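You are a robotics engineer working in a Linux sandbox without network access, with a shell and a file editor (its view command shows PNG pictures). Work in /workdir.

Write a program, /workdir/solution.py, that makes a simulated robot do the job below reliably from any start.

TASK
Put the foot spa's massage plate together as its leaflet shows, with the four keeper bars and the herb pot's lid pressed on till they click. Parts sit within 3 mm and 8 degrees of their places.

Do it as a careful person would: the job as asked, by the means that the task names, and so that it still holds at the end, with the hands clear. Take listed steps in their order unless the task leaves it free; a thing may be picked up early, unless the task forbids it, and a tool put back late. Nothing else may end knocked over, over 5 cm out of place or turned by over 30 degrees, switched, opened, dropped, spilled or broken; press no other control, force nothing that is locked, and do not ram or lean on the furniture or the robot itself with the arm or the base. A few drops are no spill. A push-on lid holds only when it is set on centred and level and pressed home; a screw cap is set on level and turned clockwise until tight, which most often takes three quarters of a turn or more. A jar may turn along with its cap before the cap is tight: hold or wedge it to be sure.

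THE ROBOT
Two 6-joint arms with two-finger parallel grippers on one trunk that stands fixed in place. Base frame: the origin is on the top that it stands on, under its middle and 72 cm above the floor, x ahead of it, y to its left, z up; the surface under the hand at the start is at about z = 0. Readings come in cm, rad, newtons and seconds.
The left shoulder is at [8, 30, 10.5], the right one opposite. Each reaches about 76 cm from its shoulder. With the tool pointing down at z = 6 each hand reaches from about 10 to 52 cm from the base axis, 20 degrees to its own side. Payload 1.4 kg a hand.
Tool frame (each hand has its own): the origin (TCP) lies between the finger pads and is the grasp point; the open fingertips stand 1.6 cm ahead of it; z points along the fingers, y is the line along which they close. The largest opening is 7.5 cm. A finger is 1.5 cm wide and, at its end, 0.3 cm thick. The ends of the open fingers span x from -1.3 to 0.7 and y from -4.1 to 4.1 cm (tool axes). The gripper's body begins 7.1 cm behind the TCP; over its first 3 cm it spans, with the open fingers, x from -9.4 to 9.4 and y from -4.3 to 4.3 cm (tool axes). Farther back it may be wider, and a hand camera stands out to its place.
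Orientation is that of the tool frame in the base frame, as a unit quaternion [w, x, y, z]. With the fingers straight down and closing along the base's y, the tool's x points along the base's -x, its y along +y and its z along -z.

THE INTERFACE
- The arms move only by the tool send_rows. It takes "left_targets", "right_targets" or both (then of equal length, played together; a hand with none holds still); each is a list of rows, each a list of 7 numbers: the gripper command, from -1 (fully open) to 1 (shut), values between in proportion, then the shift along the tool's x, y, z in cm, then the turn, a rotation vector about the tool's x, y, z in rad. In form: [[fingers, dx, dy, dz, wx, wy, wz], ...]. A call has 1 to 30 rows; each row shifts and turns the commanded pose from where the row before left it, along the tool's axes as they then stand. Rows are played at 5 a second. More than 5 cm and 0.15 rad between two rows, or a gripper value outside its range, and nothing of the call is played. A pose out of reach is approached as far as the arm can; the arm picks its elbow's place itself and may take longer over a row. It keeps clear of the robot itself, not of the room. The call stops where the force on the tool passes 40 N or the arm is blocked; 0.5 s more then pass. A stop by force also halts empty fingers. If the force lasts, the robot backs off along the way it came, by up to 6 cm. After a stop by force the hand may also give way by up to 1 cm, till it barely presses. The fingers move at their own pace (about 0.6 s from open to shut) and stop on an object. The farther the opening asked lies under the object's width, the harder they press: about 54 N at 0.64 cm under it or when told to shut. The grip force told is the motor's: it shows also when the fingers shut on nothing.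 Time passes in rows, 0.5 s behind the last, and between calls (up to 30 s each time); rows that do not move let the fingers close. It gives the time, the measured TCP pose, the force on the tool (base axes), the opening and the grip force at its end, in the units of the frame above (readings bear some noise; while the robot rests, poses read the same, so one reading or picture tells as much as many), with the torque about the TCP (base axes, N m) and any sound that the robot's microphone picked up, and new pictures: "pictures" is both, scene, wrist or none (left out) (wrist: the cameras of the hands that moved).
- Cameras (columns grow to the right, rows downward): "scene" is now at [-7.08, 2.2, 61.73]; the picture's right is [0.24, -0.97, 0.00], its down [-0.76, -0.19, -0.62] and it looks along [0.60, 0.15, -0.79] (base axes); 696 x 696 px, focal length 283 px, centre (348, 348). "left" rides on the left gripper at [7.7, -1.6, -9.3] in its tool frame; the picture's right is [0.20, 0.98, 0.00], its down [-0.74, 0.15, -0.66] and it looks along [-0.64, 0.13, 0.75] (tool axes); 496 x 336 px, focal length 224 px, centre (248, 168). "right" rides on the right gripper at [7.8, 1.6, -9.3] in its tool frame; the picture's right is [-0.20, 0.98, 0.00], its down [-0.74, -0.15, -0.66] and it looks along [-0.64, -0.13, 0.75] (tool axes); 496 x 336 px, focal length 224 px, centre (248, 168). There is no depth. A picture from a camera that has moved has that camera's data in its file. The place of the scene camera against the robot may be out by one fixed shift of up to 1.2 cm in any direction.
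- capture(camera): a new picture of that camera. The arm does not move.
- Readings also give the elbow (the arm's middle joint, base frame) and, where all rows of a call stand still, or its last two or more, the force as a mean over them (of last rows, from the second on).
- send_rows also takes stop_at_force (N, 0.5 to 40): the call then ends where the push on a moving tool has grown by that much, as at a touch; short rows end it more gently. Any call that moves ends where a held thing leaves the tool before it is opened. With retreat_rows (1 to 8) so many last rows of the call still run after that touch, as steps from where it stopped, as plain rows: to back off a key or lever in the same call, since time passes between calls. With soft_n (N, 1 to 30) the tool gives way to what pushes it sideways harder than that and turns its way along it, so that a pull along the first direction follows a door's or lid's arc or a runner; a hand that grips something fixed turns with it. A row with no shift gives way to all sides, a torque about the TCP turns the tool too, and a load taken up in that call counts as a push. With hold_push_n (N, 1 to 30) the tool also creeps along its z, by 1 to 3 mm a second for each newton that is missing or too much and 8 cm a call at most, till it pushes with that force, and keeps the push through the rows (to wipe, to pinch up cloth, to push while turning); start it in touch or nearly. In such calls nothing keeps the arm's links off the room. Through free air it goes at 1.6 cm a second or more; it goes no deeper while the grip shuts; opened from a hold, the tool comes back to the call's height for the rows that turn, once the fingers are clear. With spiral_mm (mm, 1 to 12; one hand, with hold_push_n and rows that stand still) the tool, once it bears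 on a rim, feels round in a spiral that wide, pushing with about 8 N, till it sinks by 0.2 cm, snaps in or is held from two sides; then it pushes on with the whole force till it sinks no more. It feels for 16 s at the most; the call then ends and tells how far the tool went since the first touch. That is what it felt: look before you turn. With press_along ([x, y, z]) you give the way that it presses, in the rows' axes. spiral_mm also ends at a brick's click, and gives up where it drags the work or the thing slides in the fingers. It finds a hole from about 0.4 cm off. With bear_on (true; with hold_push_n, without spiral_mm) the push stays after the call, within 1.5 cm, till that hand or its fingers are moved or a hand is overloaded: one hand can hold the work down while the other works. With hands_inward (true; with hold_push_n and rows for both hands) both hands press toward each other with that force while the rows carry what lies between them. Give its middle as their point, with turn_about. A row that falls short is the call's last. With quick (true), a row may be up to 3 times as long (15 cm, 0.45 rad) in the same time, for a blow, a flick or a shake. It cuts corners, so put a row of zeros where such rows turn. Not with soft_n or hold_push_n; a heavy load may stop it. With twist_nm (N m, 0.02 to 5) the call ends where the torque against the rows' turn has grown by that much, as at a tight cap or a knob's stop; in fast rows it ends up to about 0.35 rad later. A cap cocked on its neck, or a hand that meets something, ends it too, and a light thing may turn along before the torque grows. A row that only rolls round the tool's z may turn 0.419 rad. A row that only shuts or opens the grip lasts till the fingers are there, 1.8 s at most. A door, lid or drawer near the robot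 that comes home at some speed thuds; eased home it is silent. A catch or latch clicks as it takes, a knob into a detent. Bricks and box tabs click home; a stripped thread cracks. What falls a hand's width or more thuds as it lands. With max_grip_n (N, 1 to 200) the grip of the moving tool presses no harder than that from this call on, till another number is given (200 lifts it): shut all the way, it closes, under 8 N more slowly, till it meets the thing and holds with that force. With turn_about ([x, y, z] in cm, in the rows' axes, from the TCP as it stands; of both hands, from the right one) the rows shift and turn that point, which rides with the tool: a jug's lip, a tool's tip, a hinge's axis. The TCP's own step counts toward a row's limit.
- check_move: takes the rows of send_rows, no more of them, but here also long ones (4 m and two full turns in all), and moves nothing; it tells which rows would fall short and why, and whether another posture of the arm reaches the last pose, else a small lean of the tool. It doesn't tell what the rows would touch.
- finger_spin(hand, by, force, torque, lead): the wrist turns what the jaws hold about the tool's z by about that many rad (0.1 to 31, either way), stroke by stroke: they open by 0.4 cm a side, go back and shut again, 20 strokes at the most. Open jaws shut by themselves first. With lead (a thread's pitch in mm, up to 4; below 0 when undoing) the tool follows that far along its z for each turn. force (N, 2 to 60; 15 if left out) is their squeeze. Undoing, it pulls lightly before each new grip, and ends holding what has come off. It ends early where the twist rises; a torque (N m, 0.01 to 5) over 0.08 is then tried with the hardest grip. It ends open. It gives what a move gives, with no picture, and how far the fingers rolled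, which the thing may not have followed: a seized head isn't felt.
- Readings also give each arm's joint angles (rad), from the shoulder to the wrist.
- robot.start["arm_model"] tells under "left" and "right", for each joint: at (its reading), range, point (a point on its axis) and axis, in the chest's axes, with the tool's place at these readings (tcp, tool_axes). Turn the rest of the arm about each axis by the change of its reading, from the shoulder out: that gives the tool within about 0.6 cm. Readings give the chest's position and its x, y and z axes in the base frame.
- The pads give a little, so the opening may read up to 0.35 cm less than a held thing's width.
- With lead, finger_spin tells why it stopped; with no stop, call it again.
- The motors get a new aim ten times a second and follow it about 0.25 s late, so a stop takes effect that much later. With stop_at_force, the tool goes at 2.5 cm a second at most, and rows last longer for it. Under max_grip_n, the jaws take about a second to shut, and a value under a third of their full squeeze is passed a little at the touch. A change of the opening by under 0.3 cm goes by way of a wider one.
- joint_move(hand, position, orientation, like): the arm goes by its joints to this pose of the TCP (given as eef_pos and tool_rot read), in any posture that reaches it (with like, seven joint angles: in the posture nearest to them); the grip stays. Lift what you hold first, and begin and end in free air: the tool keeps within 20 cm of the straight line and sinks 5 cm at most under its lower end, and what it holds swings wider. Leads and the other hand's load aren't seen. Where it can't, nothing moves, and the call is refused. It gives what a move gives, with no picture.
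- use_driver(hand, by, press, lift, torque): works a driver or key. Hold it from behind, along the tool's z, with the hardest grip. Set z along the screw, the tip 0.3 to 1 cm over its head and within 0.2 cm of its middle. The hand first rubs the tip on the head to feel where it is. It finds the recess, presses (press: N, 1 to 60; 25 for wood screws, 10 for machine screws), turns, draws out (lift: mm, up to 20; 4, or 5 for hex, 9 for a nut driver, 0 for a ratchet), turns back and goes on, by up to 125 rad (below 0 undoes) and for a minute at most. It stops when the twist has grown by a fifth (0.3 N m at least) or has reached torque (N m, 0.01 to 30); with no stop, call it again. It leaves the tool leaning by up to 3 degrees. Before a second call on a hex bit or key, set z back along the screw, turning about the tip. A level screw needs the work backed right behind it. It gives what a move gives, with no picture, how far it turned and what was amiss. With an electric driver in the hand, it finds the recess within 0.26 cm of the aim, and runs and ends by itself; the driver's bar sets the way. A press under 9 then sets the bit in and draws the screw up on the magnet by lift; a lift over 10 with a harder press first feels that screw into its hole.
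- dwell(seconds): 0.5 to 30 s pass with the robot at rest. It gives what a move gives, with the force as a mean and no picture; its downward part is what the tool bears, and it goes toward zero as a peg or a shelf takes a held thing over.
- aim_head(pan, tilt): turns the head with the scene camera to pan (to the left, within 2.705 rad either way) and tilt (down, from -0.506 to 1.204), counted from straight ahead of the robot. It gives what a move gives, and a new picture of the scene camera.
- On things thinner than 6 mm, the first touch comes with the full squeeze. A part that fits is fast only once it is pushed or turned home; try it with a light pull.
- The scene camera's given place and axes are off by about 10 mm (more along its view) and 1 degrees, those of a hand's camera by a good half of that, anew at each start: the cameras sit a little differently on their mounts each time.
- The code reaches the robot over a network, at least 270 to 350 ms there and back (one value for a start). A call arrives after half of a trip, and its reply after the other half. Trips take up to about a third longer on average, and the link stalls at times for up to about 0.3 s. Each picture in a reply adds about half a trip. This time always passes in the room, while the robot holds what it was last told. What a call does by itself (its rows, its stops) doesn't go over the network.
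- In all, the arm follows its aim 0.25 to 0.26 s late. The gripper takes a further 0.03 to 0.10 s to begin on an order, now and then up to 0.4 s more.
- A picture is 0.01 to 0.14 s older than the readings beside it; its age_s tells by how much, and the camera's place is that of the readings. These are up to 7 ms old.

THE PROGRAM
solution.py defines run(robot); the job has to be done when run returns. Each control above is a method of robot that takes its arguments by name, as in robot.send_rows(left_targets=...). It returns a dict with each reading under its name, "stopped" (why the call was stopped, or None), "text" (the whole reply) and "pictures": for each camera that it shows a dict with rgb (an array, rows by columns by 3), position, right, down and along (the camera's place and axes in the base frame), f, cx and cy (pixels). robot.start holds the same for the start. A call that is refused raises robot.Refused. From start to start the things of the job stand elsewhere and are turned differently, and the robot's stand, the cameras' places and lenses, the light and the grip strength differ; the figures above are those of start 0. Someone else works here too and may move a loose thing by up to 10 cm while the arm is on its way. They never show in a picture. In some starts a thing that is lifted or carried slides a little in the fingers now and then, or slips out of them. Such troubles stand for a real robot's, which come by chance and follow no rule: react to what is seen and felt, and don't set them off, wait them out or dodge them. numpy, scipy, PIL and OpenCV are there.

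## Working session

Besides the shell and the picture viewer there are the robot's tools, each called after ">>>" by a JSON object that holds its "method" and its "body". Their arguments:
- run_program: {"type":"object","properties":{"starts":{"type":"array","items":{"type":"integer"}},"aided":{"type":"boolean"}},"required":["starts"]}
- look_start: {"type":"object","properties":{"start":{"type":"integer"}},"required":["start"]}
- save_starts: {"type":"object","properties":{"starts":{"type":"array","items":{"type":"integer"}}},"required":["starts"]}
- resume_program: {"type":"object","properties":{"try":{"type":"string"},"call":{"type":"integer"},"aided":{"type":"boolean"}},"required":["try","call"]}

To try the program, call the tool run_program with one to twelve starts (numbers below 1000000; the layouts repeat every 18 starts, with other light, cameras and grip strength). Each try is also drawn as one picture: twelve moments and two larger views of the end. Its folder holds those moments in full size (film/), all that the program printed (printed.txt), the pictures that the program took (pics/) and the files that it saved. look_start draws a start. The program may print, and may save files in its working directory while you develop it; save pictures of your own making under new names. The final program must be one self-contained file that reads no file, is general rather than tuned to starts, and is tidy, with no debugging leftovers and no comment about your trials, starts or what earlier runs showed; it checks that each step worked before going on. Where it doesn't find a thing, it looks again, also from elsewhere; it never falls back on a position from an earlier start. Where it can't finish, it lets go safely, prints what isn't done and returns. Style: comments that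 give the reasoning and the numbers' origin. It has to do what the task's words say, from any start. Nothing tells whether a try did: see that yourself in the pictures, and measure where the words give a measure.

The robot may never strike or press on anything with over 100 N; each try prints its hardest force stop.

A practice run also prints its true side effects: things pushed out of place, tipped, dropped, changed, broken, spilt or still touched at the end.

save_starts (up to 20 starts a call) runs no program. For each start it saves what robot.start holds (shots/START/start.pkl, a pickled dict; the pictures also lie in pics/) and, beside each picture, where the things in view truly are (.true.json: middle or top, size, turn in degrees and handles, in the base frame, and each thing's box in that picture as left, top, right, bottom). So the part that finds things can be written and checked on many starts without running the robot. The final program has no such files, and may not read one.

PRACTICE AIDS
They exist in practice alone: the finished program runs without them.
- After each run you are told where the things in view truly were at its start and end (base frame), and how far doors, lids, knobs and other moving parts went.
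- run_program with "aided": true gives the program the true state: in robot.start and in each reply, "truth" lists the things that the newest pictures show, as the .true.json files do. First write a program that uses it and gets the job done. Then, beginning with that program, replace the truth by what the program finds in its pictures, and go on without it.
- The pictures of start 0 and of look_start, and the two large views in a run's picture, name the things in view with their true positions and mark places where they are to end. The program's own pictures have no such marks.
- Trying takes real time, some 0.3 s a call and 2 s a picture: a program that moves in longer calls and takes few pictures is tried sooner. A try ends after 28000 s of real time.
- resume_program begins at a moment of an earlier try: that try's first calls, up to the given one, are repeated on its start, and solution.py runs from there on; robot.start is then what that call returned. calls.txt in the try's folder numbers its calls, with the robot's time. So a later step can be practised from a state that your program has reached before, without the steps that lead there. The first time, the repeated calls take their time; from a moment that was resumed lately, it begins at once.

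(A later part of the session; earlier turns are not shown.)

```bash
cd /workdir; sed -n 1,330p src/k_job.py
```

```text
from j_bench import *
# --------------------------------------------------------------------------------------
# The job.
# --------------------------------------------------------------------------------------

DETOUR = 8                           # the cost of putting a part down and gripping it anew
PATIENCE = 14                        # troubles in a row after which the job is given up
PLACES = TABLE[4::8, 4::8].reshape(-1, 3) + EZ * 1.6     # a coarse grid of where a part may lie


class Job:
    def __init__(self, robot):
        self.robot = robot
        self.setbacks = (Trouble, robot.Refused, ValueError)     # numpy raises the last on a degenerate fit
        self.arms = []
        self.arms += [Arm(robot, side, self.arms) for side in ("left", "right")]
        self.busy = None                 # the arm that is over the table
        self.bench = self.scene = self.white = None
        self.hidden = None               # which of the PLACES the last survey could not see

    # ---- Getting about.

    def make_way(self, arm):
        """Only one arm works at a time; the other one waits beside the table."""
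        if self.busy not in (None, arm):
            self.go(self.busy, self.busy.park)
        self.busy = arm

    def go(self, arm, T):
        self.make_way(arm)
        arm.travel(T, self.bench.ground + self.bench.blocks(), self.bench.clutter)

    def viewpoint(self, arm, target, roll, distance):
        """Takes the hand to where it points at the target, rolled by about that much, if it can."""
        poses = np.array([arm.leaning(target, pitch * DEG, (roll + more) * DEG) @ pose(-EZ * distance)
                          for pitch in range(-20, 50, 8) for more in (0, -20, 20)])
        cost = awkwardness(arm, poses, [OPEN], self.bench.clutter, self.bench.blocks())
        if np.isfinite(cost.min()):
            arm.opening = OPEN
            self.go(arm, poses[cost.argmin()])
        return np.isfinite(cost.min())

    # ---- Finding things.

    def begin(self):
        """Swings both arms aside and finds the plate; the head looks again from other angles if need be."""
        rows = {}
        for arm in self.arms:
            rows.update(arm.rows(list(arm.body.forward(np.linspace(arm.q, arm.body.inverse(arm.park), 21)))[1:]))
        reply = self.robot.send_rows(**rows)
        for arm in self.arms:
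            arm.read(reply)
            arm.aim = arm.reading if reply["stopped"] or "out of reach" in reply["text"] else arm.park
        for pan, tilt in ((0, 1), (0.3, 0.9), (-0.3, 0.9), (0, 0.7), (0, 1.2)):
            view = View(self.robot.aim_head(pan=pan, tilt=tilt)["pictures"]["scene"])
            plate = find_plate(view)
            if plate is not None:
                self.bench, self.scene, self.white = Bench(plate), view.T, white_of(view, plate)
                return
        raise Trouble("the massage plate was not found")

    def glance(self):
        """Adds the parts that the scene camera shows past the arms; gives which of the PLACES it cannot see."""
        blocks = list(FEET)
        for arm in self.arms:
            joints = [arm.body.base[:3, 3] * [1, 1, 0], *arm.body.joints(arm.q)]
            blocks += [(pose((a + b) / 2, turn_between(EZ, b - a)), (half, half, 0, norm(b - a) / 2 + 1))
                       for a, b, half in zip(joints, joints[1:], (3, 1.8, 3, 3))]
            blocks += moved(arm.tool, [box_block((-10, 11), (-6, 6), (-17, 2))])
        view = View(self.robot.capture(camera="scene")["pictures"]["scene"], self.scene)
        self.bench.spot(view, self.white, blocks)
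        return ~in_sight(view, screen_of(blocks), PLACES, 2.5)

    def survey(self):
        """Finds all loose parts anew with the scene camera."""
        self.make_way(None)
        self.bench.loose = []
        self.hidden = self.glance()

    def calibrate(self, arm):
        """Looks at the plate with the wrist in different postures, which shows the joints' errors."""
        for roll, y in ((0, 0), (65, 5), (-65, -5), (30, -3), (-30, 3), (0, 0)):
            if len(arm.body.sightings) < 3 and self.viewpoint(arm, apply(self.bench.plate, (0, y, WALL)), roll, 10):
                self.bench.look(arm)
        if len(arm.body.sightings) < 2:
            raise Trouble(f"the {arm.side} camera does not find the plate")

    def look_over_plate(self):
        """A bar that has gone missing may have fallen on the rollers."""
        bench = self.bench
        for y in LANES:
            if bench.due() is BAR and bench.missing(BAR) > 0:
                target = apply(bench.plate, (-2, 0.7 * y, WALL))
                arm = min(self.arms, key=lambda arm: norm(arm.body.base[:3, 3] - target))
                self.calibrate(arm)
                if self.viewpoint(arm, target, 0, 12):
                    bench.spot_on_top(bench.look(arm), arm.white)

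    def lookouts(self, arm):
        """Tool poses high over the table, each with the PLACES that the hand's camera sees from there."""
        bench, view = self.bench, arm.view(self.robot.start["pictures"][arm.side], OPEN)
        foot, screen = arm.body.base[:3, 3] * [1, 1, 0], screen_of(bench.blocks())
        poses = np.array([arm.leaning(foot + rot(EZ * bearing * DEG) @ (reach, 0, 19), pitch * DEG, roll * DEG)
                          for reach in (16, 25, 34, 43) for bearing in range(-100, 101, 25)
                          for pitch in (-30, -5, 20) for roll in (-70, 0, 70)])
        for T in poses[awkwardness(arm, poses, [OPEN], bench.clutter, bench.blocks()) < 7]:
            view.T = T @ arm.mount
            yield arm, T, in_sight(view, screen, PLACES, 1.5)

    def searching(self):
        """Looks for parts from one place after another, first where the survey could not see."""
        bench, hidden = self.bench, self.hidden
        for arm in self.arms:            # what lies under a waiting arm shows when that is swung inward
            self.go(arm, arm.leaning((34, 0.3 * arm.body.base[1, 3], 14), 5 * DEG, 0))
            hidden = hidden & self.glance()
            yield
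        lookouts = [lookout for arm in self.arms for lookout in self.lookouts(arm)]
        reach = np.min([norm((PLACES - arm.body.base[:3, 3])[:, :2], axis=1) for arm in self.arms], axis=0)
        chance = np.where(hidden, 1, np.where(self.hidden, 0.3, 0.05)) * (reach < 66) * bench.on_table(PLACES)
        for _ in range(10):
            arm, T, seen = max(lookouts, key=lambda lookout: chance[lookout[2]].sum())
            chance[seen] *= 0.2
            self.calibrate(arm)
            self.make_way(arm)
            arm.opening = OPEN
            if arm.is_allowed(T, T, bench.ground + bench.blocks(), bench.clutter):
                self.go(arm, T)
                bench.spot(bench.look(arm), arm.white, ROBOT, 0.35)
                yield

    def search(self, kind):
        bench = self.bench
        if not any(part.kind is kind for _ in self.searching() for part in bench.loose):
            bench.misses = [(other, place) for other, place in bench.misses if other is not kind]
            raise Trouble(f"no {kind.name} was found")

    # ---- Planning.

    def putting(self, arm, kind, grips, but=None):
        """For each grip, the cost of bringing a part so held to each free seat."""
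        bench = self.bench
        costs = np.array([best_grips(arm, kind, seat.T, grips, LEAVE_GAP, bench.ground, bench.blocks(but))[0]
                          for seat in bench.free(kind)])
        along = grips[:, 0] @ np.r_[TIPS, 1]
        # Held beyond its holes, a bar would tip as it is pressed on.  Held at the hole on the
        # camera's side, it hides the other one behind the fingers.
        return np.where(np.abs(along) > 3.5, np.inf, costs + 3 * (along * grips[:, 0, 0] > 1))

    def onward(self, part):
        """For each arm and grip, the least cost of seating or rolling the part; and the most that is worth paying."""
        bench, kind = self.bench, part.kind
        if part.upright:
            costs = {arm: self.putting(arm, kind, kind.grips, part).min(axis=0) for arm in self.arms}
        else:
            poses = bench.brinks(part)[:, None] @ kind.grips
            costs = {arm: awkwardness(arm, poses, [kind.width + ROLL_GAP], bench.ground, bench.blocks(part)).min(axis=0)
                     for arm in self.arms}
        best = min(cost.min() for cost in costs.values())
        if not np.isfinite(best):
            raise Trouble(f"no hand can go on with the {kind.name}")
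        return costs, best + DETOUR

    def plan(self, part, arms, near=None):
        """The best (cost, arm, tool pose, gap of the fingers) for taking the part, with an eye to what follows."""
        bench, kind = self.bench, part.kind
        onward, limit = self.onward(part)
        # Each way is: its extra cost, the part's pose as the fingers take it, their gap, and the ground.
        ways = [(0, part.T, TAKE_GAP, bench.ground), (4, part.T, LEAVE_GAP, bench.ground)]
        if kind is BAR:                  # fingers that come down on a bar aslant turn it square as they shut
            ways += [(3, part.T @ turns(0, lean * DEG), TAKE_GAP, bench.ground) for lean in (-22, 22)]
        if bench.is_beside(part):        # close along the board, it can be had with one finger down on the mat
            ways.append((DETOUR, part.T, TAKE_GAP, bench.ground[:1]))
        best = (np.inf, None, None, None)
        for (extra, T, gap, ground), arm in itertools.product(ways, arms):
            later = extra + 0.8 * kind.shallowness + (arm is not self.busy) + np.minimum(onward[arm], limit)
            if later.min() < best[0]:
                cost, poses = best_grips(arm, kind, T, kind.grips, gap, ground, bench.blocks(part), near)
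                if (cost + later).min() < best[0]:
                    best = ((cost + later).min(), arm, poses[(cost + later).argmin()], gap)
        return best

    def allowed_plan(self, part, arms, near=None):
        """The best arm and tool pose that the robot's guard lets pass; the arm's opening is set for it."""
        bench = self.bench
        for _ in range(12):
            _, arm, T, gap = self.plan(part, arms, near)
            if arm is None:
                break
            self.make_way(arm)
            arm.opening = part.kind.width + gap
            if arm.is_allowed(shifted(T, way_out(T) * STANDOFF), T, bench.ground + bench.blocks(), bench.clutter):
                return arm, T
            arm.failures.append(T)
        return None, None

    # ---- Handling.

    def approach(self, part):
        """Brings a hand over the part and finds it exactly; gives the arm and the pose for gripping.

        Gives None where there is no grip, or where several have failed.
        """
        failures = np.array([T for arm in self.arms for T in arm.failures]).reshape(-1, 4, 4)
        if len(failures) and (clearance(failures, np.zeros((1, 4)), [(part.T, part.kind.size)]) < 2).sum() > 3:
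            return None, None
        arm, T = self.allowed_plan(part, self.arms)
        for _ in range(5):
            if arm is None:
                break
            if len(arm.body.sightings) < 2:
                self.calibrate(arm)
                arm, T = self.allowed_plan(part, self.arms)
                continue
            arm.opening = OPEN
            self.go(arm, shifted(T, way_out(T) * STANDOFF))
            if not self.bench.sight(arm, part, self.bench.look(arm)):
                self.bench.forget(part)
                arm.failures.append(T)
                raise Trouble(f"the {part.kind.name} is not where it was seen")
            before, looked = T, arm
            arm, T = self.allowed_plan(part, [arm], arm.tool)
            if arm is None:
                arm, T = self.allowed_plan(part, self.arms)
            # The look holds good only for about the same posture of the arm.
            if arm is looked and norm(twist_between(before, T) / np.repeat([4, 0.6], 3)) < 1:
                return arm, T
        return None, None

    def take(self, arm, part, T):
        bench, kind, out = self.bench, part.kind, way_out(T)
        arm.failures.append(T)           # till it has proved good
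        arm.settle(shifted(T, out * 2 * kind.height), 0.15)
        arm.glide((shifted(T, -0.05 * EZ), 0.3))
        if clearance(T[None], arm.balls(), bench.ground)[0] < 0:
            # The finger on the mat slides off its edge, drops in behind the bar and pushes that clear.
            away = max(T[:3, 1], -T[:3, 1], key=lambda way: bench.outside(T[:3, 3] + way))
            T = shifted(T, 1.6 * away * [1, 1, 0])
            arm.glide((T, 0.15))
        arm.sink(T)
        if arm.tool[2, 3] - T[2, 3] > 0.4:
            raise Trouble(f"the fingers met something beside the {kind.name}")
        arm.set_fingers(0)
        if abs(arm.width - kind.width) > 0.4:
            bench.forget(part)
            raise Trouble(f"the fingers missed the {kind.name}")
        arm.failures.pop()
        bench.loose.remove(part)
        # The shut fingers centre the part and square it to their faces.
        hold = inv(arm.tool) @ part.T
        axis = hold[:3, 2 if kind.round else 0]
        square = turn_between(axis, axis * [1, 0, 1])
        if kind is BAR:
            side = square @ hold[:3, 1]
            square = turn_between(side, EY * np.sign(side[1])) @ square
        arm.load, arm.hold = part, pose(hold[:3, 3] * [1, 0, 1], square @ hold[:3, :3])
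        arm.glide((shifted(T, EZ * 2), 0.5), (shifted(T, EZ * STANDOFF), 1.3))

    def present(self, arm, seat, first_hold):
        """Lines the held part up just above its seat; gives the tool's pose for the seat, or None."""
        bench, kind = self.bench, seat.kind
        hover = EZ * (kind.entry + 0.5)
        planned, low = None, False
        for _ in range(7):
            # A part that has shifted much in the fingers calls for another posture, and another look.
            if planned is None or norm(twist_between(planned, arm.hold) / np.repeat([0.5, 0.12], 3)) > 1:
                cost, (T,) = best_grips(arm, kind, seat.T, inv(arm.hold)[None], LEAVE_GAP, bench.ground, bench.blocks())
                if not np.isfinite(cost[0]):
                    return None
                self.go(arm, shifted(T, hover + 1.7 * EZ))
                planned, low = arm.hold, False
            else:
                arm.settle(shifted(T, hover), 0.1)
                low = True
            view, before = bench.look(arm), arm.hold
            if not bench.find_in_hand(arm, view, first_hold):
                return None
            T = kind.like(seat.T, arm.tool @ arm.hold) @ inv(arm.hold)
            if low and norm(twist_between(before, arm.hold) / np.repeat([0.2, 0.05], 3)) < 1:
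                if not arm.is_at(shifted(T, hover), 0.06):
                    arm.settle(shifted(T, hover), 0.06)
                if norm((arm.tool - T)[:2, 3]) < 0.2:        # the chamfers make up for so much
                    return T
        return None

    @staticmethod
    def lower(arm, kind, T):
        """Lowers the held part into its seat; tells whether it got there, and clicked if it should.

        The arm is soft, about 14 N for each cm that its aim lies too deep, so the aim sets the push:
        4 N for a part that just drops in, and up to 22 N for one that has to click.
        """
        snaps = arm.snaps
        depths = (0.3, 0.6, 0.9, 1.2, 1.6) if kind.clicks else (0.25, 0.55)
        for level in [kind.entry - 0.9] * (kind.entry > 1.5) + [-depth for depth in depths]:
            arm.glide((shifted(T, EZ * level), 0.25))
            height = arm.tool[2, 3] - T[2, 3]
            if arm.snaps > snaps or not kind.clicks and level < 0 and height < 0.25:
                return True
            if height > max(level, 0) + 0.55 and not -0.5 < level < 0:
                break
        return False

    def let_go(self, arm):
        """Eases the push, opens the fingers and draws them out; gives the part's pose."""
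        T, kind = arm.tool, arm.load.kind
        arm.load = None
        arm.glide((T, 0.3))
        arm.set_fingers(arm.width + LEAVE_GAP + 0.1)
        arm.glide((shifted(T, way_out(T) * (kind.height + 1.2)), 0.5), (shifted(T, way_out(T) * STANDOFF), 1))
        arm.opening = OPEN
        return T @ arm.hold

    def seat(self, arm):
        """Puts the held part in a free seat; tells whether it has let go of it there."""
        bench, part, first_hold = self.bench, arm.load, arm.hold
        kind = part.kind
        cost = self.putting(arm, kind, inv(arm.hold)[None])[:, 0]
        if cost.min() > self.onward(part)[1] + 2:
            return False
        seat, silent = bench.free(kind)[cost.argmin()], 0
        for _ in range(3):
            T = self.present(arm, seat, first_hold)
            if T is None:
                break
            snaps = arm.snaps
            home, down = self.lower(arm, kind, T), arm.tool[2, 3] - T[2, 3] < 0.15
            if not home:                 # it may click till the push is eased; a lift would then take the plate along
                arm.glide((arm.tool, 0.3))
                home = arm.snaps > snaps
            # A lid that is down but has not clicked will lie level once it is free, and is pressed then.
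```

```bash
cd /workdir; sed -n 330,600p src/k_job.py
```

```text
            # A lid that is down but has not clicked will lie level once it is free, and is pressed then.
            if home or down and kind is LID:
                part.T, seat.balks = self.let_go(arm), False
                seat.filled = kind.clicks or bench.shows_seated(arm, bench.look(arm), seat, part.T)
                if not seat.filled:
                    bench.loose.append(part)
                return True
            silent += down
            print(f"the {kind.name} did not go in; lifting it for another try")
            arm.failures.append(T)
            bench.doubt(seat.T[:3, 3])
            arm.glide((shifted(T, EZ * (kind.entry + 2.2)), 0.5))
        if kind is BAR and silent == 3:  # on its back it goes over the pegs, but cannot click
            part.upright, part.on_back = False, True
        return False

    def put(self, arm, T, rest):
        """Brings the held part down on the mat, where it will come to rest in that pose."""
        self.go(arm, shifted(T, 3 * EZ))
        self.bench.look(arm)
        arm.settle(shifted(T, 0.8 * EZ), 0.3)
        arm.glide((shifted(T, -0.2 * EZ), 0.25))
        arm.load.T = rest
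        self.bench.loose.append(arm.load)

    def roll(self, arm):
        """Lays the held bar on its next face; tells whether the grip allows that.

        The gripped end stands out over the board's edge, which leaves room for the lower finger.
        """
        bench, part = self.bench, arm.load
        brinks = bench.brinks(part)
        cost = awkwardness(arm, brinks @ inv(arm.hold), [BAR.width + ROLL_GAP], bench.ground, bench.blocks())
        if not np.isfinite(cost.min()):
            return False
        brink = brinks[cost.argmin()]
        self.put(arm, brink @ inv(arm.hold), bench.settled(brink))
        arm.load, part.upright, part.on_back = None, True, False
        arm.set_fingers(BAR.width + ROLL_GAP)
        # Drawn out upward, the lower finger would tip the bar back.
        T = shifted(arm.tool, -2 * unit(arm.tool[:3, 2] * [1, 1, 0]))
        arm.glide((T, 0.4), (shifted(T, way_out(T) * STANDOFF), 1))
        return True

    def set_down(self, arm):
        """Puts the held part on the mat where it can best be taken again."""
        bench, part = self.bench, arm.load
        kind, blocks = part.kind, bench.blocks()
        stages = bench.stages(part)
        # A part that sits too askew in the fingers is put down leaning, and drops level.
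        for pitch in (0, -14, 14, -28, 28):
            poses = stages[:, None] @ kind.spins[:None if kind.round else 1] @ inv(turns(1, pitch * DEG) @ arm.hold)
            heights = (poses @ arm.hold)[..., 2, :]
            poses[..., 2, 3] += MAT - heights[..., 3] - (heights[..., :3] @ kind.balls[:, :3].T).min(axis=-1)
            cost = awkwardness(arm, poses, [kind.width + LEAVE_GAP], bench.ground, blocks)
            if np.isfinite(cost.min()):
                break
        else:
            raise Trouble(f"there is no place to put the {kind.name} down")
        poses, cost = poses[np.arange(len(cost)), cost.argmin(axis=1)], cost.min(axis=1)
        onward = self.onward(part)[0]
        choice = [i for i in np.argsort(cost)[:40:2] if np.isfinite(cost[i])]
        later = [min((best_grips(other, kind, stages[i], kind.grips, TAKE_GAP, bench.ground, blocks)[0]
                      + onward[other]).min() for other in self.arms) for i in choice]
        best = choice[np.argmin(cost[choice] + np.minimum(later, 99))]
        self.put(arm, poses[best], stages[best])
        self.let_go(arm)

    def hover(self, part, but):
        """Looks at a part from above; gives the arm, and the pose in which its shut fingertips would
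        touch the part's top where that was expected.  Gives None if it is not seen from two sides."""
        bench = self.bench
        poses = shifted(FINGERTIP, part.T[:3, 3] + EZ * part.kind.height)
        for _ in range(2):
            costs = {arm: awkwardness(arm, poses, [0], bench.ground, bench.blocks(but)) for arm in self.arms}
            arm = min(costs, key=lambda arm: costs[arm].min() + (arm is not self.busy))
            if np.isfinite(costs[arm].min()):
                T = poses[costs[arm].argmin()]
                self.calibrate(arm)
                arm.opening = OPEN
                self.go(arm, shifted(T, STANDOFF * EZ))
                if bench.sight(arm, part, bench.look(arm)):
                    return arm, T
                poses = poses[poses[:, :3, 1] @ T[:3, 1] < np.cos(40 * DEG)]
        return None, None

    def inspect(self, seat):
        """Finds out from close by whether a seat holds its part; if so, gives what `hover` gives."""
        bench, part = self.bench, Part(seat.kind, seat.T)
        arm, T = self.hover(part, seat)
        # A part that has yet to click may stand a little high and aslant.
        there = norm(part.T[:2, 3] - seat.T[:2, 3]) < 0.4 if seat.kind.clicks else bench.is_on(seat, part.T)
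        seat.doubted, seat.filled = False, bool(arm and there and not seat.balks)
        if arm:
            bench.loose = [other for other in bench.loose
                           if other.kind is not part.kind or norm((other.T - part.T)[:2, 3]) > 2.5]
            if not seat.filled:
                bench.loose.append(part)
        return (arm, T) if seat.filled else (None, None)

    def press(self, seat):
        """Presses on a seated part with the shut fingertips, if it is still there."""
        arm, T = self.inspect(seat)
        if arm:
            arm.set_fingers(0)
            arm.settle(shifted(T, EZ), 0.1)
            self.lower(arm, seat.kind, T)
            arm.glide((shifted(T, STANDOFF * EZ), 0.7))

    def drag(self, part):
        """Draws a part that cannot be gripped toward the open, by pressing on its top with about 7 N."""
        bench, kind, expected = self.bench, part.kind, part.T
        arm, T = self.hover(part, part)
        if arm is None:
            bench.forget(part)
            raise Trouble(f"no hand can get at the {kind.name}")
        T = shifted(T, part.T[:3, 3] - expected[:3, 3])
        along = part.T[:3, 2 if kind.lies else 0]
        steps = 2.5 * turns(2, np.arctan2(along[1], along[0]) + np.arange(8) * np.pi / 4)[:, :3, 0]
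        step = max(steps, key=lambda step: clearance(shifted([part.T] * 4, np.outer((0.2, 0.4, 0.7, 1), step)),
                                                     kind.balls, bench.blocks(part)).sum())
        arm.set_fingers(0)
        arm.settle(shifted(T, EZ), 0.2)
        pressed = shifted(T, -0.5 * EZ)
        arm.glide((pressed, 0.25), (shifted(pressed, step), 0.25), (shifted(T, step + STANDOFF * EZ), 0.7))
        part.T = shifted(part.T, 0.7 * step)     # it slides all the way, or rolls half of it
        for arm in self.arms:
            arm.failures = []

    # ---- The whole.

    def unclicked(self):
        """How many of the seated parts that clicked have been heard to come off again."""
        return sum(seat.kind.clicks for seat in self.bench.filled()) - sum(arm.snaps - arm.pops for arm in self.arms)

    def secure(self):
        """Presses the parts that should have clicked, the nearest to the hand first, till all have."""
        place = (self.busy or self.arms[0]).tool[:3, 3]
        seats = [seat for seat in self.bench.filled() if seat.kind.clicks]
        seats.sort(key=lambda seat: norm(seat.T[:3, 3] - place))
        for seat in seats:
            if self.unclicked() > 0:
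                self.press(seat)
        if self.unclicked() > 0:         # the likeliest one is to be taken off and put on anew
            seats[0].filled, seats[0].balks = False, True
            self.bench.loose.append(Part(seats[0].kind, seats[0].T))

    def fit_one(self, kind):
        """Takes one part of this kind a step further: into its seat, or to a better place."""
        bench = self.bench
        bench.loose = [part for part in bench.loose if bench.free(part.kind)]    # the others were misread
        if not any(part.kind is kind for part in bench.loose):
            self.search(kind)
        parts = [part for part in bench.loose if part.kind is kind]
        # Where none of them can be gripped, another part that lies in the way is moved.
        parts += [other for other in bench.loose if other.kind is not kind
                  and clearance(other.T[None], other.kind.balls, [(part.T, kind.size) for part in parts])[0] < 1.5]
        # Whatever has fallen on the plate is cleared first, then what lies askew in a seat, from the top down.
        fallen = sorted((part for part in bench.loose if bench.on_plate(part.T[:3, 3])), key=lambda part: -part.T[2, 3])
        parts = [part for part in fallen if not bench.seat_at(part)] or fallen[:1] or parts
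        part = min(parts, key=lambda part: self.plan(part, self.arms)[0] + 99 * (part.kind is not kind))
        arm, T = self.approach(part)
        if arm is None:
            return self.drag(part)
        seat = bench.seat_at(part)       # it may have fallen into its seat, or be one that was put there
        if seat and (seat.filled or bench.is_locked(seat) or not seat.balks and bench.is_on(seat, part.T)):
            seat.filled = True
            bench.loose.remove(part)
            return
        self.take(arm, part, T)
        if part.kind is not kind or not (self.seat(arm) if part.upright else self.roll(arm)):
            self.set_down(arm)

    def recover(self):
        """Frees the hand, and finds out anew where everything lies."""
        arm, bench = self.busy, self.bench
        known = list(bench.loose)
        if arm:
            bench.doubt(arm.tool[:3, 3])
            if arm.load:
                kind, T = arm.load.kind, arm.tool @ arm.hold
                seat = bench.seat_at(Part(kind, T))
                if arm.width < kind.width - 0.5:
                    arm.load = None
                    known.append(Part(kind, bench.rested(kind, T)))
                elif kind.clicks and seat:       # it may have clicked, so it is left there; if not, it is pressed later
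                    arm.load, seat.filled = None, True
            if not arm.load:
                arm.set_fingers(arm.width + LEAVE_GAP)
            arm.glide((shifted(arm.tool, EZ * np.clip(9 - arm.tool[2, 3], 1, STANDOFF)), 0.6))
            if arm.load:
                self.set_down(arm)
        self.survey()
        self.look_over_plate()
        # Pale parts do not stand out on the plate: they are looked for where they were last.
        for part in known:
            if bench.missing(part.kind) > 0 and all(norm((part.T - other.T)[:3, 3]) > 2.5 for other in bench.loose):
                bench.loose.append(part)

    def step(self):
        """Does what is due next; tells whether there was anything."""
        bench = self.bench
        if bench.doubted():
            while bench.doubted():
                self.inspect(bench.doubted()[0])
        elif self.unclicked() > 0:
            self.secure()
        elif bench.due():
            self.fit_one(bench.due())
        elif self.busy:                  # a part may yet be heard to come off while the hand withdraws
            self.make_way(None)
        else:
            return False
        return True

    def work(self):
        self.begin()
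        self.survey()
        upset, most, idle = False, 0, 0
        while idle < PATIENCE:
            try:
                if upset:
                    self.recover()
                    upset = False
                elif self.step():
                    idle += 0.5
                else:
                    return
            except self.setbacks as trouble:
                print("trouble:", trouble)
                upset, idle = True, idle + 1
            if len(self.bench.filled()) > most:
                most, idle = len(self.bench.filled()), 0
                for arm in self.arms:
                    arm.failures = []

    def finish(self):
        """Leaves nothing in the fingers and the hands clear of everything."""
        arm = self.busy
        if arm and arm.load:
            # Straight down, till the part rests on whatever lies below.
            T = self.bench.rested(arm.load.kind, arm.tool @ arm.hold) @ inv(arm.hold)
            try:
                arm.play(arm.line((T, 0.3)), stop_at_force=12)
            except Trouble:
                pass
            self.let_go(arm)
        self.make_way(None)

    def report(self):
        if not self.bench:
            print("not done: nothing was fitted")
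            return
        left = [f"{len(self.bench.free(kind))} x {kind.name}" for kind in STEPS if self.bench.free(kind)]
        left += ["pressing home a part that came loose"] * (self.unclicked() > 0)
        print("not done: " + ", ".join(left) if left else "done: all parts are in place; the bars and the lid clicked")


def run(robot):
    job = Job(robot)
    for stage in (job.work, job.finish):
        try:
            stage()
        except job.setbacks as trouble:
            print("trouble:", trouble)
    job.report()
```

```bash
cd /workdir; cat src/j_bench.py
```

```text
from i_survey import *
# --------------------------------------------------------------------------------------
# The bench: where everything is known to be, and how pictures tell that.
# --------------------------------------------------------------------------------------


class Part:
    def __init__(self, kind, T):
        self.kind, self.T = kind, T
        self.upright = True              # a bar may lie on its side or on its back; T leaves that out
        self.on_back = False             # known from a close look or a try; holds till the bar is rolled


class Seat:
    def __init__(self, kind, T):
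        self.kind, self.T, self.filled = kind, T, False
        self.balks = False               # a part has lain in it that would not click
        self.doubted = False             # something happened near it that may have filled or emptied it


def level_pose(kind, place, yaw):
    """A part at rest, with its long side along that yaw."""
    return yawed(place, yaw + kind.lies * np.pi / 2) @ pose(R=kind.rest)


def screen_of(blocks):
    screen = Shape()
    for T, (a, b, r, h) in blocks:
        screen.solid(apply(T, list(itertools.product((-a - r, a + r), (-b - r, b + r), (-h, h)))))
    return screen


def in_sight(view, screen, points, margin=0.8):
    """Which points the picture shows past the screen, and steeply enough to tell where they are."""
    view = copy.copy(view)
    view.screens = view.screens + [(screen, inv(view.T), margin)]
    return view.shows(Shape(), inv(view.T), points) & (unit(view.T[:3, 3] - points)[:, 2] > np.cos(63 * DEG))


class Bench:
    def __init__(self, plate):
        self.plate = plate               # all sightings are referred to this pose
        self.seats = [Seat(kind, plate @ pose(p, kind.rest)) for kind, places in STEPS.items() for p in places]
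        self.loose = []
        self.ground, self.clutter = moved(plate, GROUND), moved(plate, CLUTTER)
        self.misses = []                 # (kind, place) where a close look found no such part

    def things(self, but=None):
        """The parts as blocks."""
        return [(thing.T, thing.kind.size) for thing in self.loose + self.filled() if thing is not but]

    def blocks(self, but=None):
        return moved(self.plate, FIXTURES + LEAFLET + CABINET) + ROBOT + self.things(but)

    def filled(self):
        return [seat for seat in self.seats if seat.filled]

    def free(self, kind):
        return [seat for seat in self.seats if seat.kind is kind and not seat.filled]

    def due(self):
        """The kind of part that the leaflet asks for next, if any."""
        return next((seat.kind for seat in self.seats if not seat.filled), None)

    def missing(self, kind):
        return len(self.free(kind)) - sum(part.kind is kind for part in self.loose)

    def forget(self, part):
        """The part is not where it was thought to be."""
        self.misses.append((part.kind, part.T[:3, 3]))
        self.loose.remove(part)

    def distrust(self, kind, place):
        """What a sighting loses in score for the close looks that found nothing there."""
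        return 0.17 * sum(other is kind and norm(missed - place) < 2.5 for other, missed in self.misses)

    def doubt(self, place):
        """Marks the seats near that place for a look, but for those of later steps."""
        for seat in self.seats:
            if (seat.filled or seat.kind is self.due()) and norm((seat.T[:3, 3] - place)[:2]) < 10:
                seat.doubted = True

    def is_locked(self, seat):
        """What lies under a bar or the lid is in place, and too much hidden to be judged anew."""
        locks = [(other.T, other.kind.size) for other in self.filled() if other.kind.clicks]
        return clearance(seat.T[None], seat.kind.balls, locks)[0] < 0.5

    def doubted(self):
        """The seats that need a look, the upper ones first."""
        return [seat for seat in self.seats[::-1] if seat.doubted and not (seat.filled and self.is_locked(seat))]

    def seat_at(self, part):
        """The seat of its kind in which the part lies, well or askew, if any."""
        near = (seat for seat in self.seats if seat.kind is part.kind and norm((seat.T - part.T)[:3, 3]) < 0.9)
        return next(near, None)

    def on_plate(self, points):
        x, y, _ = np.moveaxis(apply(inv(self.plate), points), -1, 0)
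        return (np.abs(x) < 8.5) & (np.abs(y) < 13)

    def on_table(self, points):
        x, y, _ = np.moveaxis(apply(inv(self.plate), points), -1, 0)
        return (x < TABLE_END) & (np.abs(y) < TABLE_SIDE)

    def outside(self, points):
        """How far outside the board these points lie."""
        return off_board(*apply(inv(self.plate), points).T[:2])

    def rested(self, kind, T):
        """T raised or lowered till the part just touches the board or the table."""
        points = apply(T, kind.balls[:, :3])
        return shifted(T, EZ * (np.where(self.outside(points) < 0, MAT, 0) - points[:, 2]).max())

    def settled(self, T):
        """A bar at T's place and yaw, leaning on the board's edge as far as brings its middle lowest."""
        pitches, rolls = turns(1, np.arange(-8, 8.1, 0.5) * DEG), turns(0, np.arange(-30, 31, 3) * DEG)
        leans = (yawed(T[:3, 3], yaw_of(T)) @ pitches[:, None] @ rolls).reshape(-1, 4, 4)
        underside = np.array([(x, y, -BAR.height, 1)
                              for x in np.linspace(-7.4, 7.4, 38) for y in np.linspace(-0.6, 0.6, 7)])
        points = (underside @ leans.transpose(0, 2, 1))[..., :3]
        rise = (np.where(self.outside(points).T < 0, MAT, 0) - points[..., 2]).max(axis=1)
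        return shifted(leans[rise.argmin()], EZ * rise.min())

    def is_beside(self, part):
        """Whether it is a bar that lies on the table, close to the board."""
        return part.kind is BAR and part.T[2, 3] < MAT and 0 < self.outside(part.T[:3, 3]) < 2.5

    # ---- From afar.

    def spot(self, view, white, blocks, least=0.27):
        """Adds those of the parts not yet accounted for that the picture shows.

        Parts in the open score 0.4 to 0.9, the edges of other things up to about 0.25, and up to
        0.1 for the rollers' vivid colours.
        """
        tint = tints(from_above(view, 1.6), white)           # 1.6: the height of most parts' middles
        x, y, _ = np.moveaxis(apply(inv(self.plate), TABLE), -1, 0)
        on_plate = (np.abs(x - 0.5) < 10) & (np.abs(y) < 14.5)
        plain = tint["mat"] + tint["wood"] + tint["glare on wood"] + on_plate * (tint["white"] + tint["grey"])
        tint["white"], tint["grey"] = tint["white"] * ~on_plate, tint["grey"] * ~on_plate
        eye, coarse = view.T[:3, 3], TABLE[2::4, 2::4] + EZ * 1.6
        for kind, looks in LOOKS.items():
            if self.missing(kind) > 0:
                screen = screen_of(moved(self.plate, LEAFLET) + self.things() + blocks)
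                seen = in_sight(view, screen, coarse.reshape(-1, 3)).reshape(coarse.shape[:2])
                seen = (np.kron(seen, np.ones((4, 4))) > 0) & self.on_table(TABLE)
                own = sum(weight * tint[colour] for colour, weight in looks.items())
                ranked = []
                for score, place, yaw in blobs(seen * own, np.where(seen, plain, 0.6), kind, self.missing(kind) + 2):
                    if kind is BAR:      # what it lacks in length lies where the view is blocked
                        place = slid(np.where(seen, own, 0.5), place, yaw)
                    height = self.rested(kind, level_pose(kind, place, yaw))[2, 3]
                    place = eye + (place + EZ * 1.6 - eye) * (eye[2] - height) / (eye[2] - 1.6)
                    ranked.append((score - self.distrust(kind, place), Part(kind, level_pose(kind, place, yaw))))
                ranked.sort(key=lambda pair: -pair[0])
                self.loose += [part for score, part in ranked[:self.missing(kind)] if score > least - 0.12 * kind.lies]

    def spot_on_top(self, view, white):
        """Adds a bar that lies on the fitted parts, if any; only a hand's camera can tell that from their shadows."""
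        height = MAT + WALL + 2 * BAR.height
        top = from_above(view, height)
        tint = tints(top, white)
        known = screen_of([(thing.T, BAR.size) for thing in self.loose + self.filled() if thing.kind is BAR])
        seen = norm(TABLE - self.plate[:3, 3], axis=2) < 22
        seen[seen] = in_sight(view, known, TABLE[seen] + EZ * height, 0.3)
        own = seen * (tint["dark"] + tint["grey"]) * purplish(top, white)
        score, place, yaw = blobs(own, 1 - own, BAR, 1)[0]
        place = slid(np.where(seen, own, 0.5), place, yaw) + EZ * height
        if score - self.distrust(BAR, place) > 0.35:         # half a bar scores about 0.45, the rollers under 0.2
            self.loose.append(Part(BAR, yawed(place, yaw)))

    # ---- From close by, with a hand's camera.

    def look(self, arm):
        """A picture whose camera pose is corrected by the plate, where enough of that shows."""
        view = arm.look()
        hand = view.screens
        model, covers = copy.deepcopy(PLATE), [(arm.load.kind, arm.tool @ arm.hold)] if arm.load else []
        for seat in self.filled():
            if seat.kind is BAR:         # a bar that has clicked sits exactly, and stands in for its wall
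                model.add(BAR.shape, inv(self.plate) @ seat.T)
            else:
                covers.append((seat.kind, seat.T))
        view.screens = hand + [(kind.shape, inv(view.T) @ T, 0.25) for kind, T in covers]
        view.fixed = self.fix(arm, view, model)
        if view.fixed and arm.white is None:
            arm.white = white_of(view, self.plate)
        view.screens = hand
        return view

    def fix(self, arm, view, model):
        """Learns the tool's true pose from the plate in the picture; tells whether that worked."""
        tool, doubt = arm.tool, arm.body.doubt(arm.q)
        to_tool = lever(self.plate, tool[:3, 3])
        prior = to_tool.T @ inv(9 * doubt) @ to_tool
        unsure = np.sqrt(np.trace(doubt[3:, 3:])) > 1.5 * DEG
        fit = refine(view, model, self.plate, self.plate, prior, (8, 5, 3, 2, 2))
        if unsure or fit.share < 0.7 and fit.count > 100:
            guesses = [view.T @ pose(EZ * depth, rot(EZ * roll * DEG)) @ inv(view.T) @ self.plate
                       for depth in (-1.5, 0, 1.5) for roll in ((-6, -3, 0, 3, 6) if unsure else (0,))]
            fit = max(fit, locate(view, model, self.plate, prior, guesses, 60 if unsure else 20, 6),
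                      key=lambda fit: fit.share)
        # Right fits bear out 70 to 95 % of the samples, wrong ones about half.
        if fit.share < 0.65 or fit.count < (200 if unsure else 80):
            return False
        true = self.plate @ inv(fit.T) @ tool
        arm.residual = arm.body.learn(arm.q, true, to_tool @ inv(fit.information) @ to_tool.T)
        view.T = arm.tool @ arm.mount
        return True

    def ways_to_lie(self, kind, T):
        """Groups of (pose, doubt of its height, doubt of its tilt) for a part near T, the likeliest first.

        Each group comes with whether it lies on the ground.
        """
        along = T[:3, 2 if kind.lies else 0]
        level = self.rested(kind, level_pose(kind, T[:3, 3], np.arctan2(along[1], along[0])))
        along = level[:3, 2 if kind.lies else 0]
        across = np.cross(EZ, along)

        def leaned(axis, tilt):
            return nudged(level, np.r_[0, 0, 0, axis * tilt * DEG])

        if self.on_plate(T[:3, 3]):
            yield [(T, 0.3, 4)], False
        x, y, _ = apply(inv(self.plate) @ level, kind.balls[:, :3]).T
        outside = off_board(x, y)
        if outside.min() < 0.7 and outside.max() > -0.7:     # a part across the board's edge may lean
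            edge = np.mean([x - BOARD_X[1], BOARD_X[0] - x, y - BOARD_Y[1], BOARD_Y[0] - y], axis=1).argmax()
            down = self.plate[:3, :3] @ (EX, -EX, EY, -EY)[edge]
            if kind is BAR:
                leans = [leaned(across * np.sign(along @ down) * pitch - along * np.sign(across @ down) * roll, 1)
                         for pitch, roll in ((4, 0), (7, 0), (4, 12), (3, 24))]
            else:
                leans = [leaned(np.cross(EZ, down), tilt) for tilt in (15, 24, 33)]
            yield [(level, 0.5, 1)] + [(self.rested(kind, lean), 0.5, 8) for lean in leans], True
        else:
            yield [(level, 0.25, 1)], True
        if (beyond(np.abs(x) - 8.5, np.abs(y) - 26.5) < 0).any():     # fallen on the plate or the cradles
            axes = (across,) if kind.lies or kind is BAR else (across, along)
            leans = [level] + [leaned(axis, tilt * (10 if kind is BAR else 22)) for axis in axes for tilt in (-1, 1)]
            yield [(T, 0.3, 4)] + [(shifted(lean, EZ * rise), 1, 12) for lean in leans for rise in (0.7, 2, 3.3)], False
        if kind in (POT, PUMICE):                                     # fallen on its side
            sides = level @ turns(2, np.arange(0, 360, 20) * DEG) @ turns(0, np.pi / 2)
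            yield [(self.rested(kind, side), 0.3, 3) for side in sides], False

    def fit_near(self, view, kind, shape, near):
        """The best fit of a part near that pose, and whether it lies on the ground."""
        # The survey tells a bar's yaw to 3 degrees, a roller's to 12; the lid's holes repeat every 60.
        yaws = {BAR: (-4, 0, 4), LID: range(-30, 30, 10)}.get(kind, (-12, -6, 0, 6, 12) if kind.lies else (0,))
        fit, on_ground = Fit(near, 0, 0, None), False
        # The plate's own edges can fit an outline; but no part reaches far into its floor or walls,
        # and its core not at all.
        solid = moved(self.plate, GROUND[2:] + FIXTURES[:len(WALLS)])
        body = np.vstack([kind.balls - [0, 0, 0, 0.4], 0.3 * kind.balls])
        for group, low in self.ways_to_lie(kind, near):
            fits = []
            for T, height, tilt in group:
                axis = T[:3, 2] if kind is LID else EZ
                guesses = [nudged(T, np.r_[0, 0, 0, axis * yaw * DEG]) for yaw in yaws]
                fits.append(locate(view, shape, T, spread([1.5, 1.5, height], [tilt, tilt, 40]), guesses, 32, 3))
            fits = [fit for fit in fits if clearance(fit.T[None], body, solid)[0] > 0]
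            best = max(fits, key=lambda fit: fit.merit, default=fit)
            # With more freedom an outline always fits a little better, so a clear gain is asked for.
            if best.merit > fit.merit + 0.2 and best.share > fit.share + 0.15:
                fit, on_ground = best, low
            if fit.is_sure:
                break
        if kind is BAR and on_ground:    # so thin a thing shows its distance poorly; how it must rest tells more
            ray = fit.T[:3, 3] - view.T[:3, 3]
            rest = self.settled(shifted(fit.T, ray * (self.settled(fit.T)[2, 3] - fit.T[2, 3]) / ray[2]))
            resting = spread([1, 1, 0.03 if view.fixed else 0.08], [1, 0.3, 9], rest[:3, :3])
            tight = refine(view, shape, rest, rest, resting)
            if tight.share > min(fit.share - 0.07, 0.66):
                fit = tight
        return fit, on_ground

    def sight(self, arm, part, view):
        """Fits a loose part near where it is expected; tells whether it is there."""
        kind = part.kind
        if any(seat.kind is kind and self.is_on(seat, part.T) and self.shows_seated(arm, view, seat, part.T)
               for seat in self.seats):
            return True
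        view.screens += [(shape, inv(view.T) @ self.plate, 0.05) for shape in (CRADLES, PLATE)]
        fit, on_ground = self.fit_near(view, kind, kind.shape, part.T)
        # A bar may show no holes, have swung as it rolled, or have been seen only in part.
        for along, yaw in ((0, 0), (-4, 0), (4, 0), (0, -12), (0, 12)):
            for shape in (BAR_ON_SIDE, BAR.shape)[:2 if along or yaw else 1]:
                if kind is BAR and not fit.is_sure:
                    other = self.fit_near(view, kind, shape, part.T @ yawed(EX * along, yaw * DEG))
                    if other[0].merit > fit.merit + 0.1:
                        fit, on_ground = other
        if fit.count < 30 or not self.on_table(fit.T[:3, 3]) or not self.is_real(arm, view, kind, fit):
            return False
        # What a part on the ground seems to lack or exceed in height is the arm's error.
        drop = self.rested(kind, fit.T)[2, 3] - fit.T[2, 3]
        drop *= on_ground and abs(drop) < 0.5 and kind.round and not kind.lies and not view.fixed
        part.T = shifted(fit.T, EZ * drop)
        arm.residual[2] += drop
        if kind is BAR:
            holes, countersunk = self.face_of(view, fit.T)
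            part.on_back |= countersunk and not self.seat_at(part)       # a peg in a hole can pass for a countersink
            part.upright = holes and not part.on_back
        return True

    def is_real(self, arm, view, kind, fit):
        """Rims, folds and walls can fit an outline; so the more ground shows inside it, the better the fit must be."""
        points = apply(fit.T, 0.6 * kind.balls[:, :3])
        points = points[view.shows(Shape(), inv(view.T), points)]
        if len(points) < len(kind.balls) / 6:
            return False
        colours = sample(view.rgb, view.pixels(apply(inv(view.T), points)))[:, None].clip(0)
        if kind is BAR and fit.T[2, 3] > MAT + SLAB + 1 and purplish(colours, arm.white).mean() < 0.5:
            return False
        tint = tints(colours, arm.white)
        # Only colour tells the rollers apart.  Shade and mirroring lend a part a quarter of another's at most.
        if sum(tint[name].mean() for other, name in VIVID.items() if other is not kind) > 0.5:
            return False
        ground = sum(tint[name] for name in tint if name in ("mat", "wood") or "cloth" in name)[:, 0]
        empty_seat = tint["green" if kind is LID else "white"][:, 0] * self.on_plate(points)
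        return fit.share > 0.6 + 0.4 * ground.mean() + 0.8 * empty_seat.mean()

    @staticmethod
    def face_of(view, T):
        """Whether the face that a bar turns up has holes, and whether those show the countersinks of its back."""
        M, holes = inv(view.T) @ T, BAR.shape.spots[:, :3]
        holes = holes[view.shows(BAR.shape, M, holes)]
        if not len(holes):
            return True, False
        points = apply(M, holes)
        found, depth = find_spots(view.rgb, view.pixels(points), 0.85 * view.f * 0.28 / points[:, 2], 2)
        # A plain hole's rim has a radius of 0.28, a countersunk one's of 0.39.
        angles = np.arange(24) * np.pi / 12
        rings = np.multiply.outer((0.24, 0.32, 0.36, 0.44), np.c_[np.cos(angles), np.sin(angles), 0 * angles])
        for hole, shift in zip(holes[depth > 0.12], (found - view.pixels(points))[depth > 0.12]):
            log = np.log(sample(view.rgb, view.pixels(apply(M, hole + rings)) + shift).mean(axis=2) + 10)
            if np.abs(log[3] - log[2]).mean() > 0.75 * np.abs(log[1] - log[0]).mean():
                return True, True
        return depth.max() > 0.07, False

    @staticmethod
    def find_in_hand(arm, view, first_hold):
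        """Updates the held part's pose in the hand, where it may have slid or swung; tells if it was seen."""
        tool, shape = arm.tool, arm.load.kind.shape
        expected, axes = tool @ arm.hold, tool[:3, :3]
        fit = locate(view, shape, expected, spread([0.2, 0.06, 0.15], [2, 3, 2], axes), [expected], 6, 2)
        # The picture tells depth poorly, so a slide is assumed only where a swing about the pinch won't do.
        pinch = tool @ pose(EZ * 1.2)
        swing, slip = (arm.hold, [0.12, 0.06, 0.12], [0]), (first_hold, [1, 0.06, 0.6], [-0.4, 0.2, 0.8])
        for hold, slack, depths in (swing, slip):
            if fit.share < 0.9:
                T = tool @ hold
                guesses = [pinch @ pose(EZ * depth, rot(EY * pitch * DEG)) @ inv(pinch) @ T
                           for depth in depths for pitch in range(-32, 33, 8)]
                to_pinch = lever(T, pinch[:3, 3])
                other = locate(view, shape, T, to_pinch.T @ spread(slack, [2, 20, 2], axes) @ to_pinch,
                               guesses, 6 + 8 * len(depths), 8)
                if other.merit > fit.merit + 0.2:
                    fit = other
        if fit.share > 0.5:
            arm.hold = inv(tool) @ fit.T
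        return fit.share > 0.5

    @staticmethod
    def is_on(seat, T):
        """Within the task's 3 mm and 8 degrees; one camera tells depth, here mostly height, less well."""
        miss = twist_between(seat.kind.like(seat.T, T), T)
        turn = np.cross(miss[3:], T[:3, 0]) if seat.kind is BAR else miss[3:]
        return norm(miss[:3] * [1, 1, 0.7]) < 0.3 and norm(turn) < 5.5 * DEG

    def shows_seated(self, arm, view, seat, T):
        """Whether the picture shows a part in the seat, turned about as T is."""
        view, T = copy.copy(view), seat.kind.like(seat.T, T)
        view.screens = view.screens + [(PLATE, inv(view.T) @ self.plate, 0)]
        fit = locate(view, seat.kind.shape, T, spread(0.4, 5), [T], 8, 2)
        return self.is_real(arm, view, seat.kind, fit) and self.is_on(seat, fit.T)

    # ---- Free places.

    def stages(self, part):
        """Poses on the free mat before the plate in which to put a part down for a better grip."""
        kind = part.kind
        return self.free_places(part, (-19, -17, -14.5), range(0, 360 if kind is BAR else 180 if kind.lies else 1, 30))

    def brinks(self, part):
        """Poses in which a bar stands tipped on the mat with one end out over the board's near edge."""
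        level = self.free_places(part, [BOARD_X[0] + 3.2], (-20, 0, 20, 160, 180, 200))
        return np.array([self.rested(BAR, T @ turns(0, tip)) for T in level for tip in (-ROLL, ROLL)])

    def free_places(self, part, xs, yaws):
        kind = part.kind
        poses = np.array([self.plate @ level_pose(kind, (x, y, kind.height), yaw * DEG)
                          for x in xs for y in range(-24, 25, 4) for yaw in yaws])
        gap = clearance(poses, kind.balls, self.blocks(part) + self.ground[2:])
        return poses[gap >= min(1.2, gap.max())]
```

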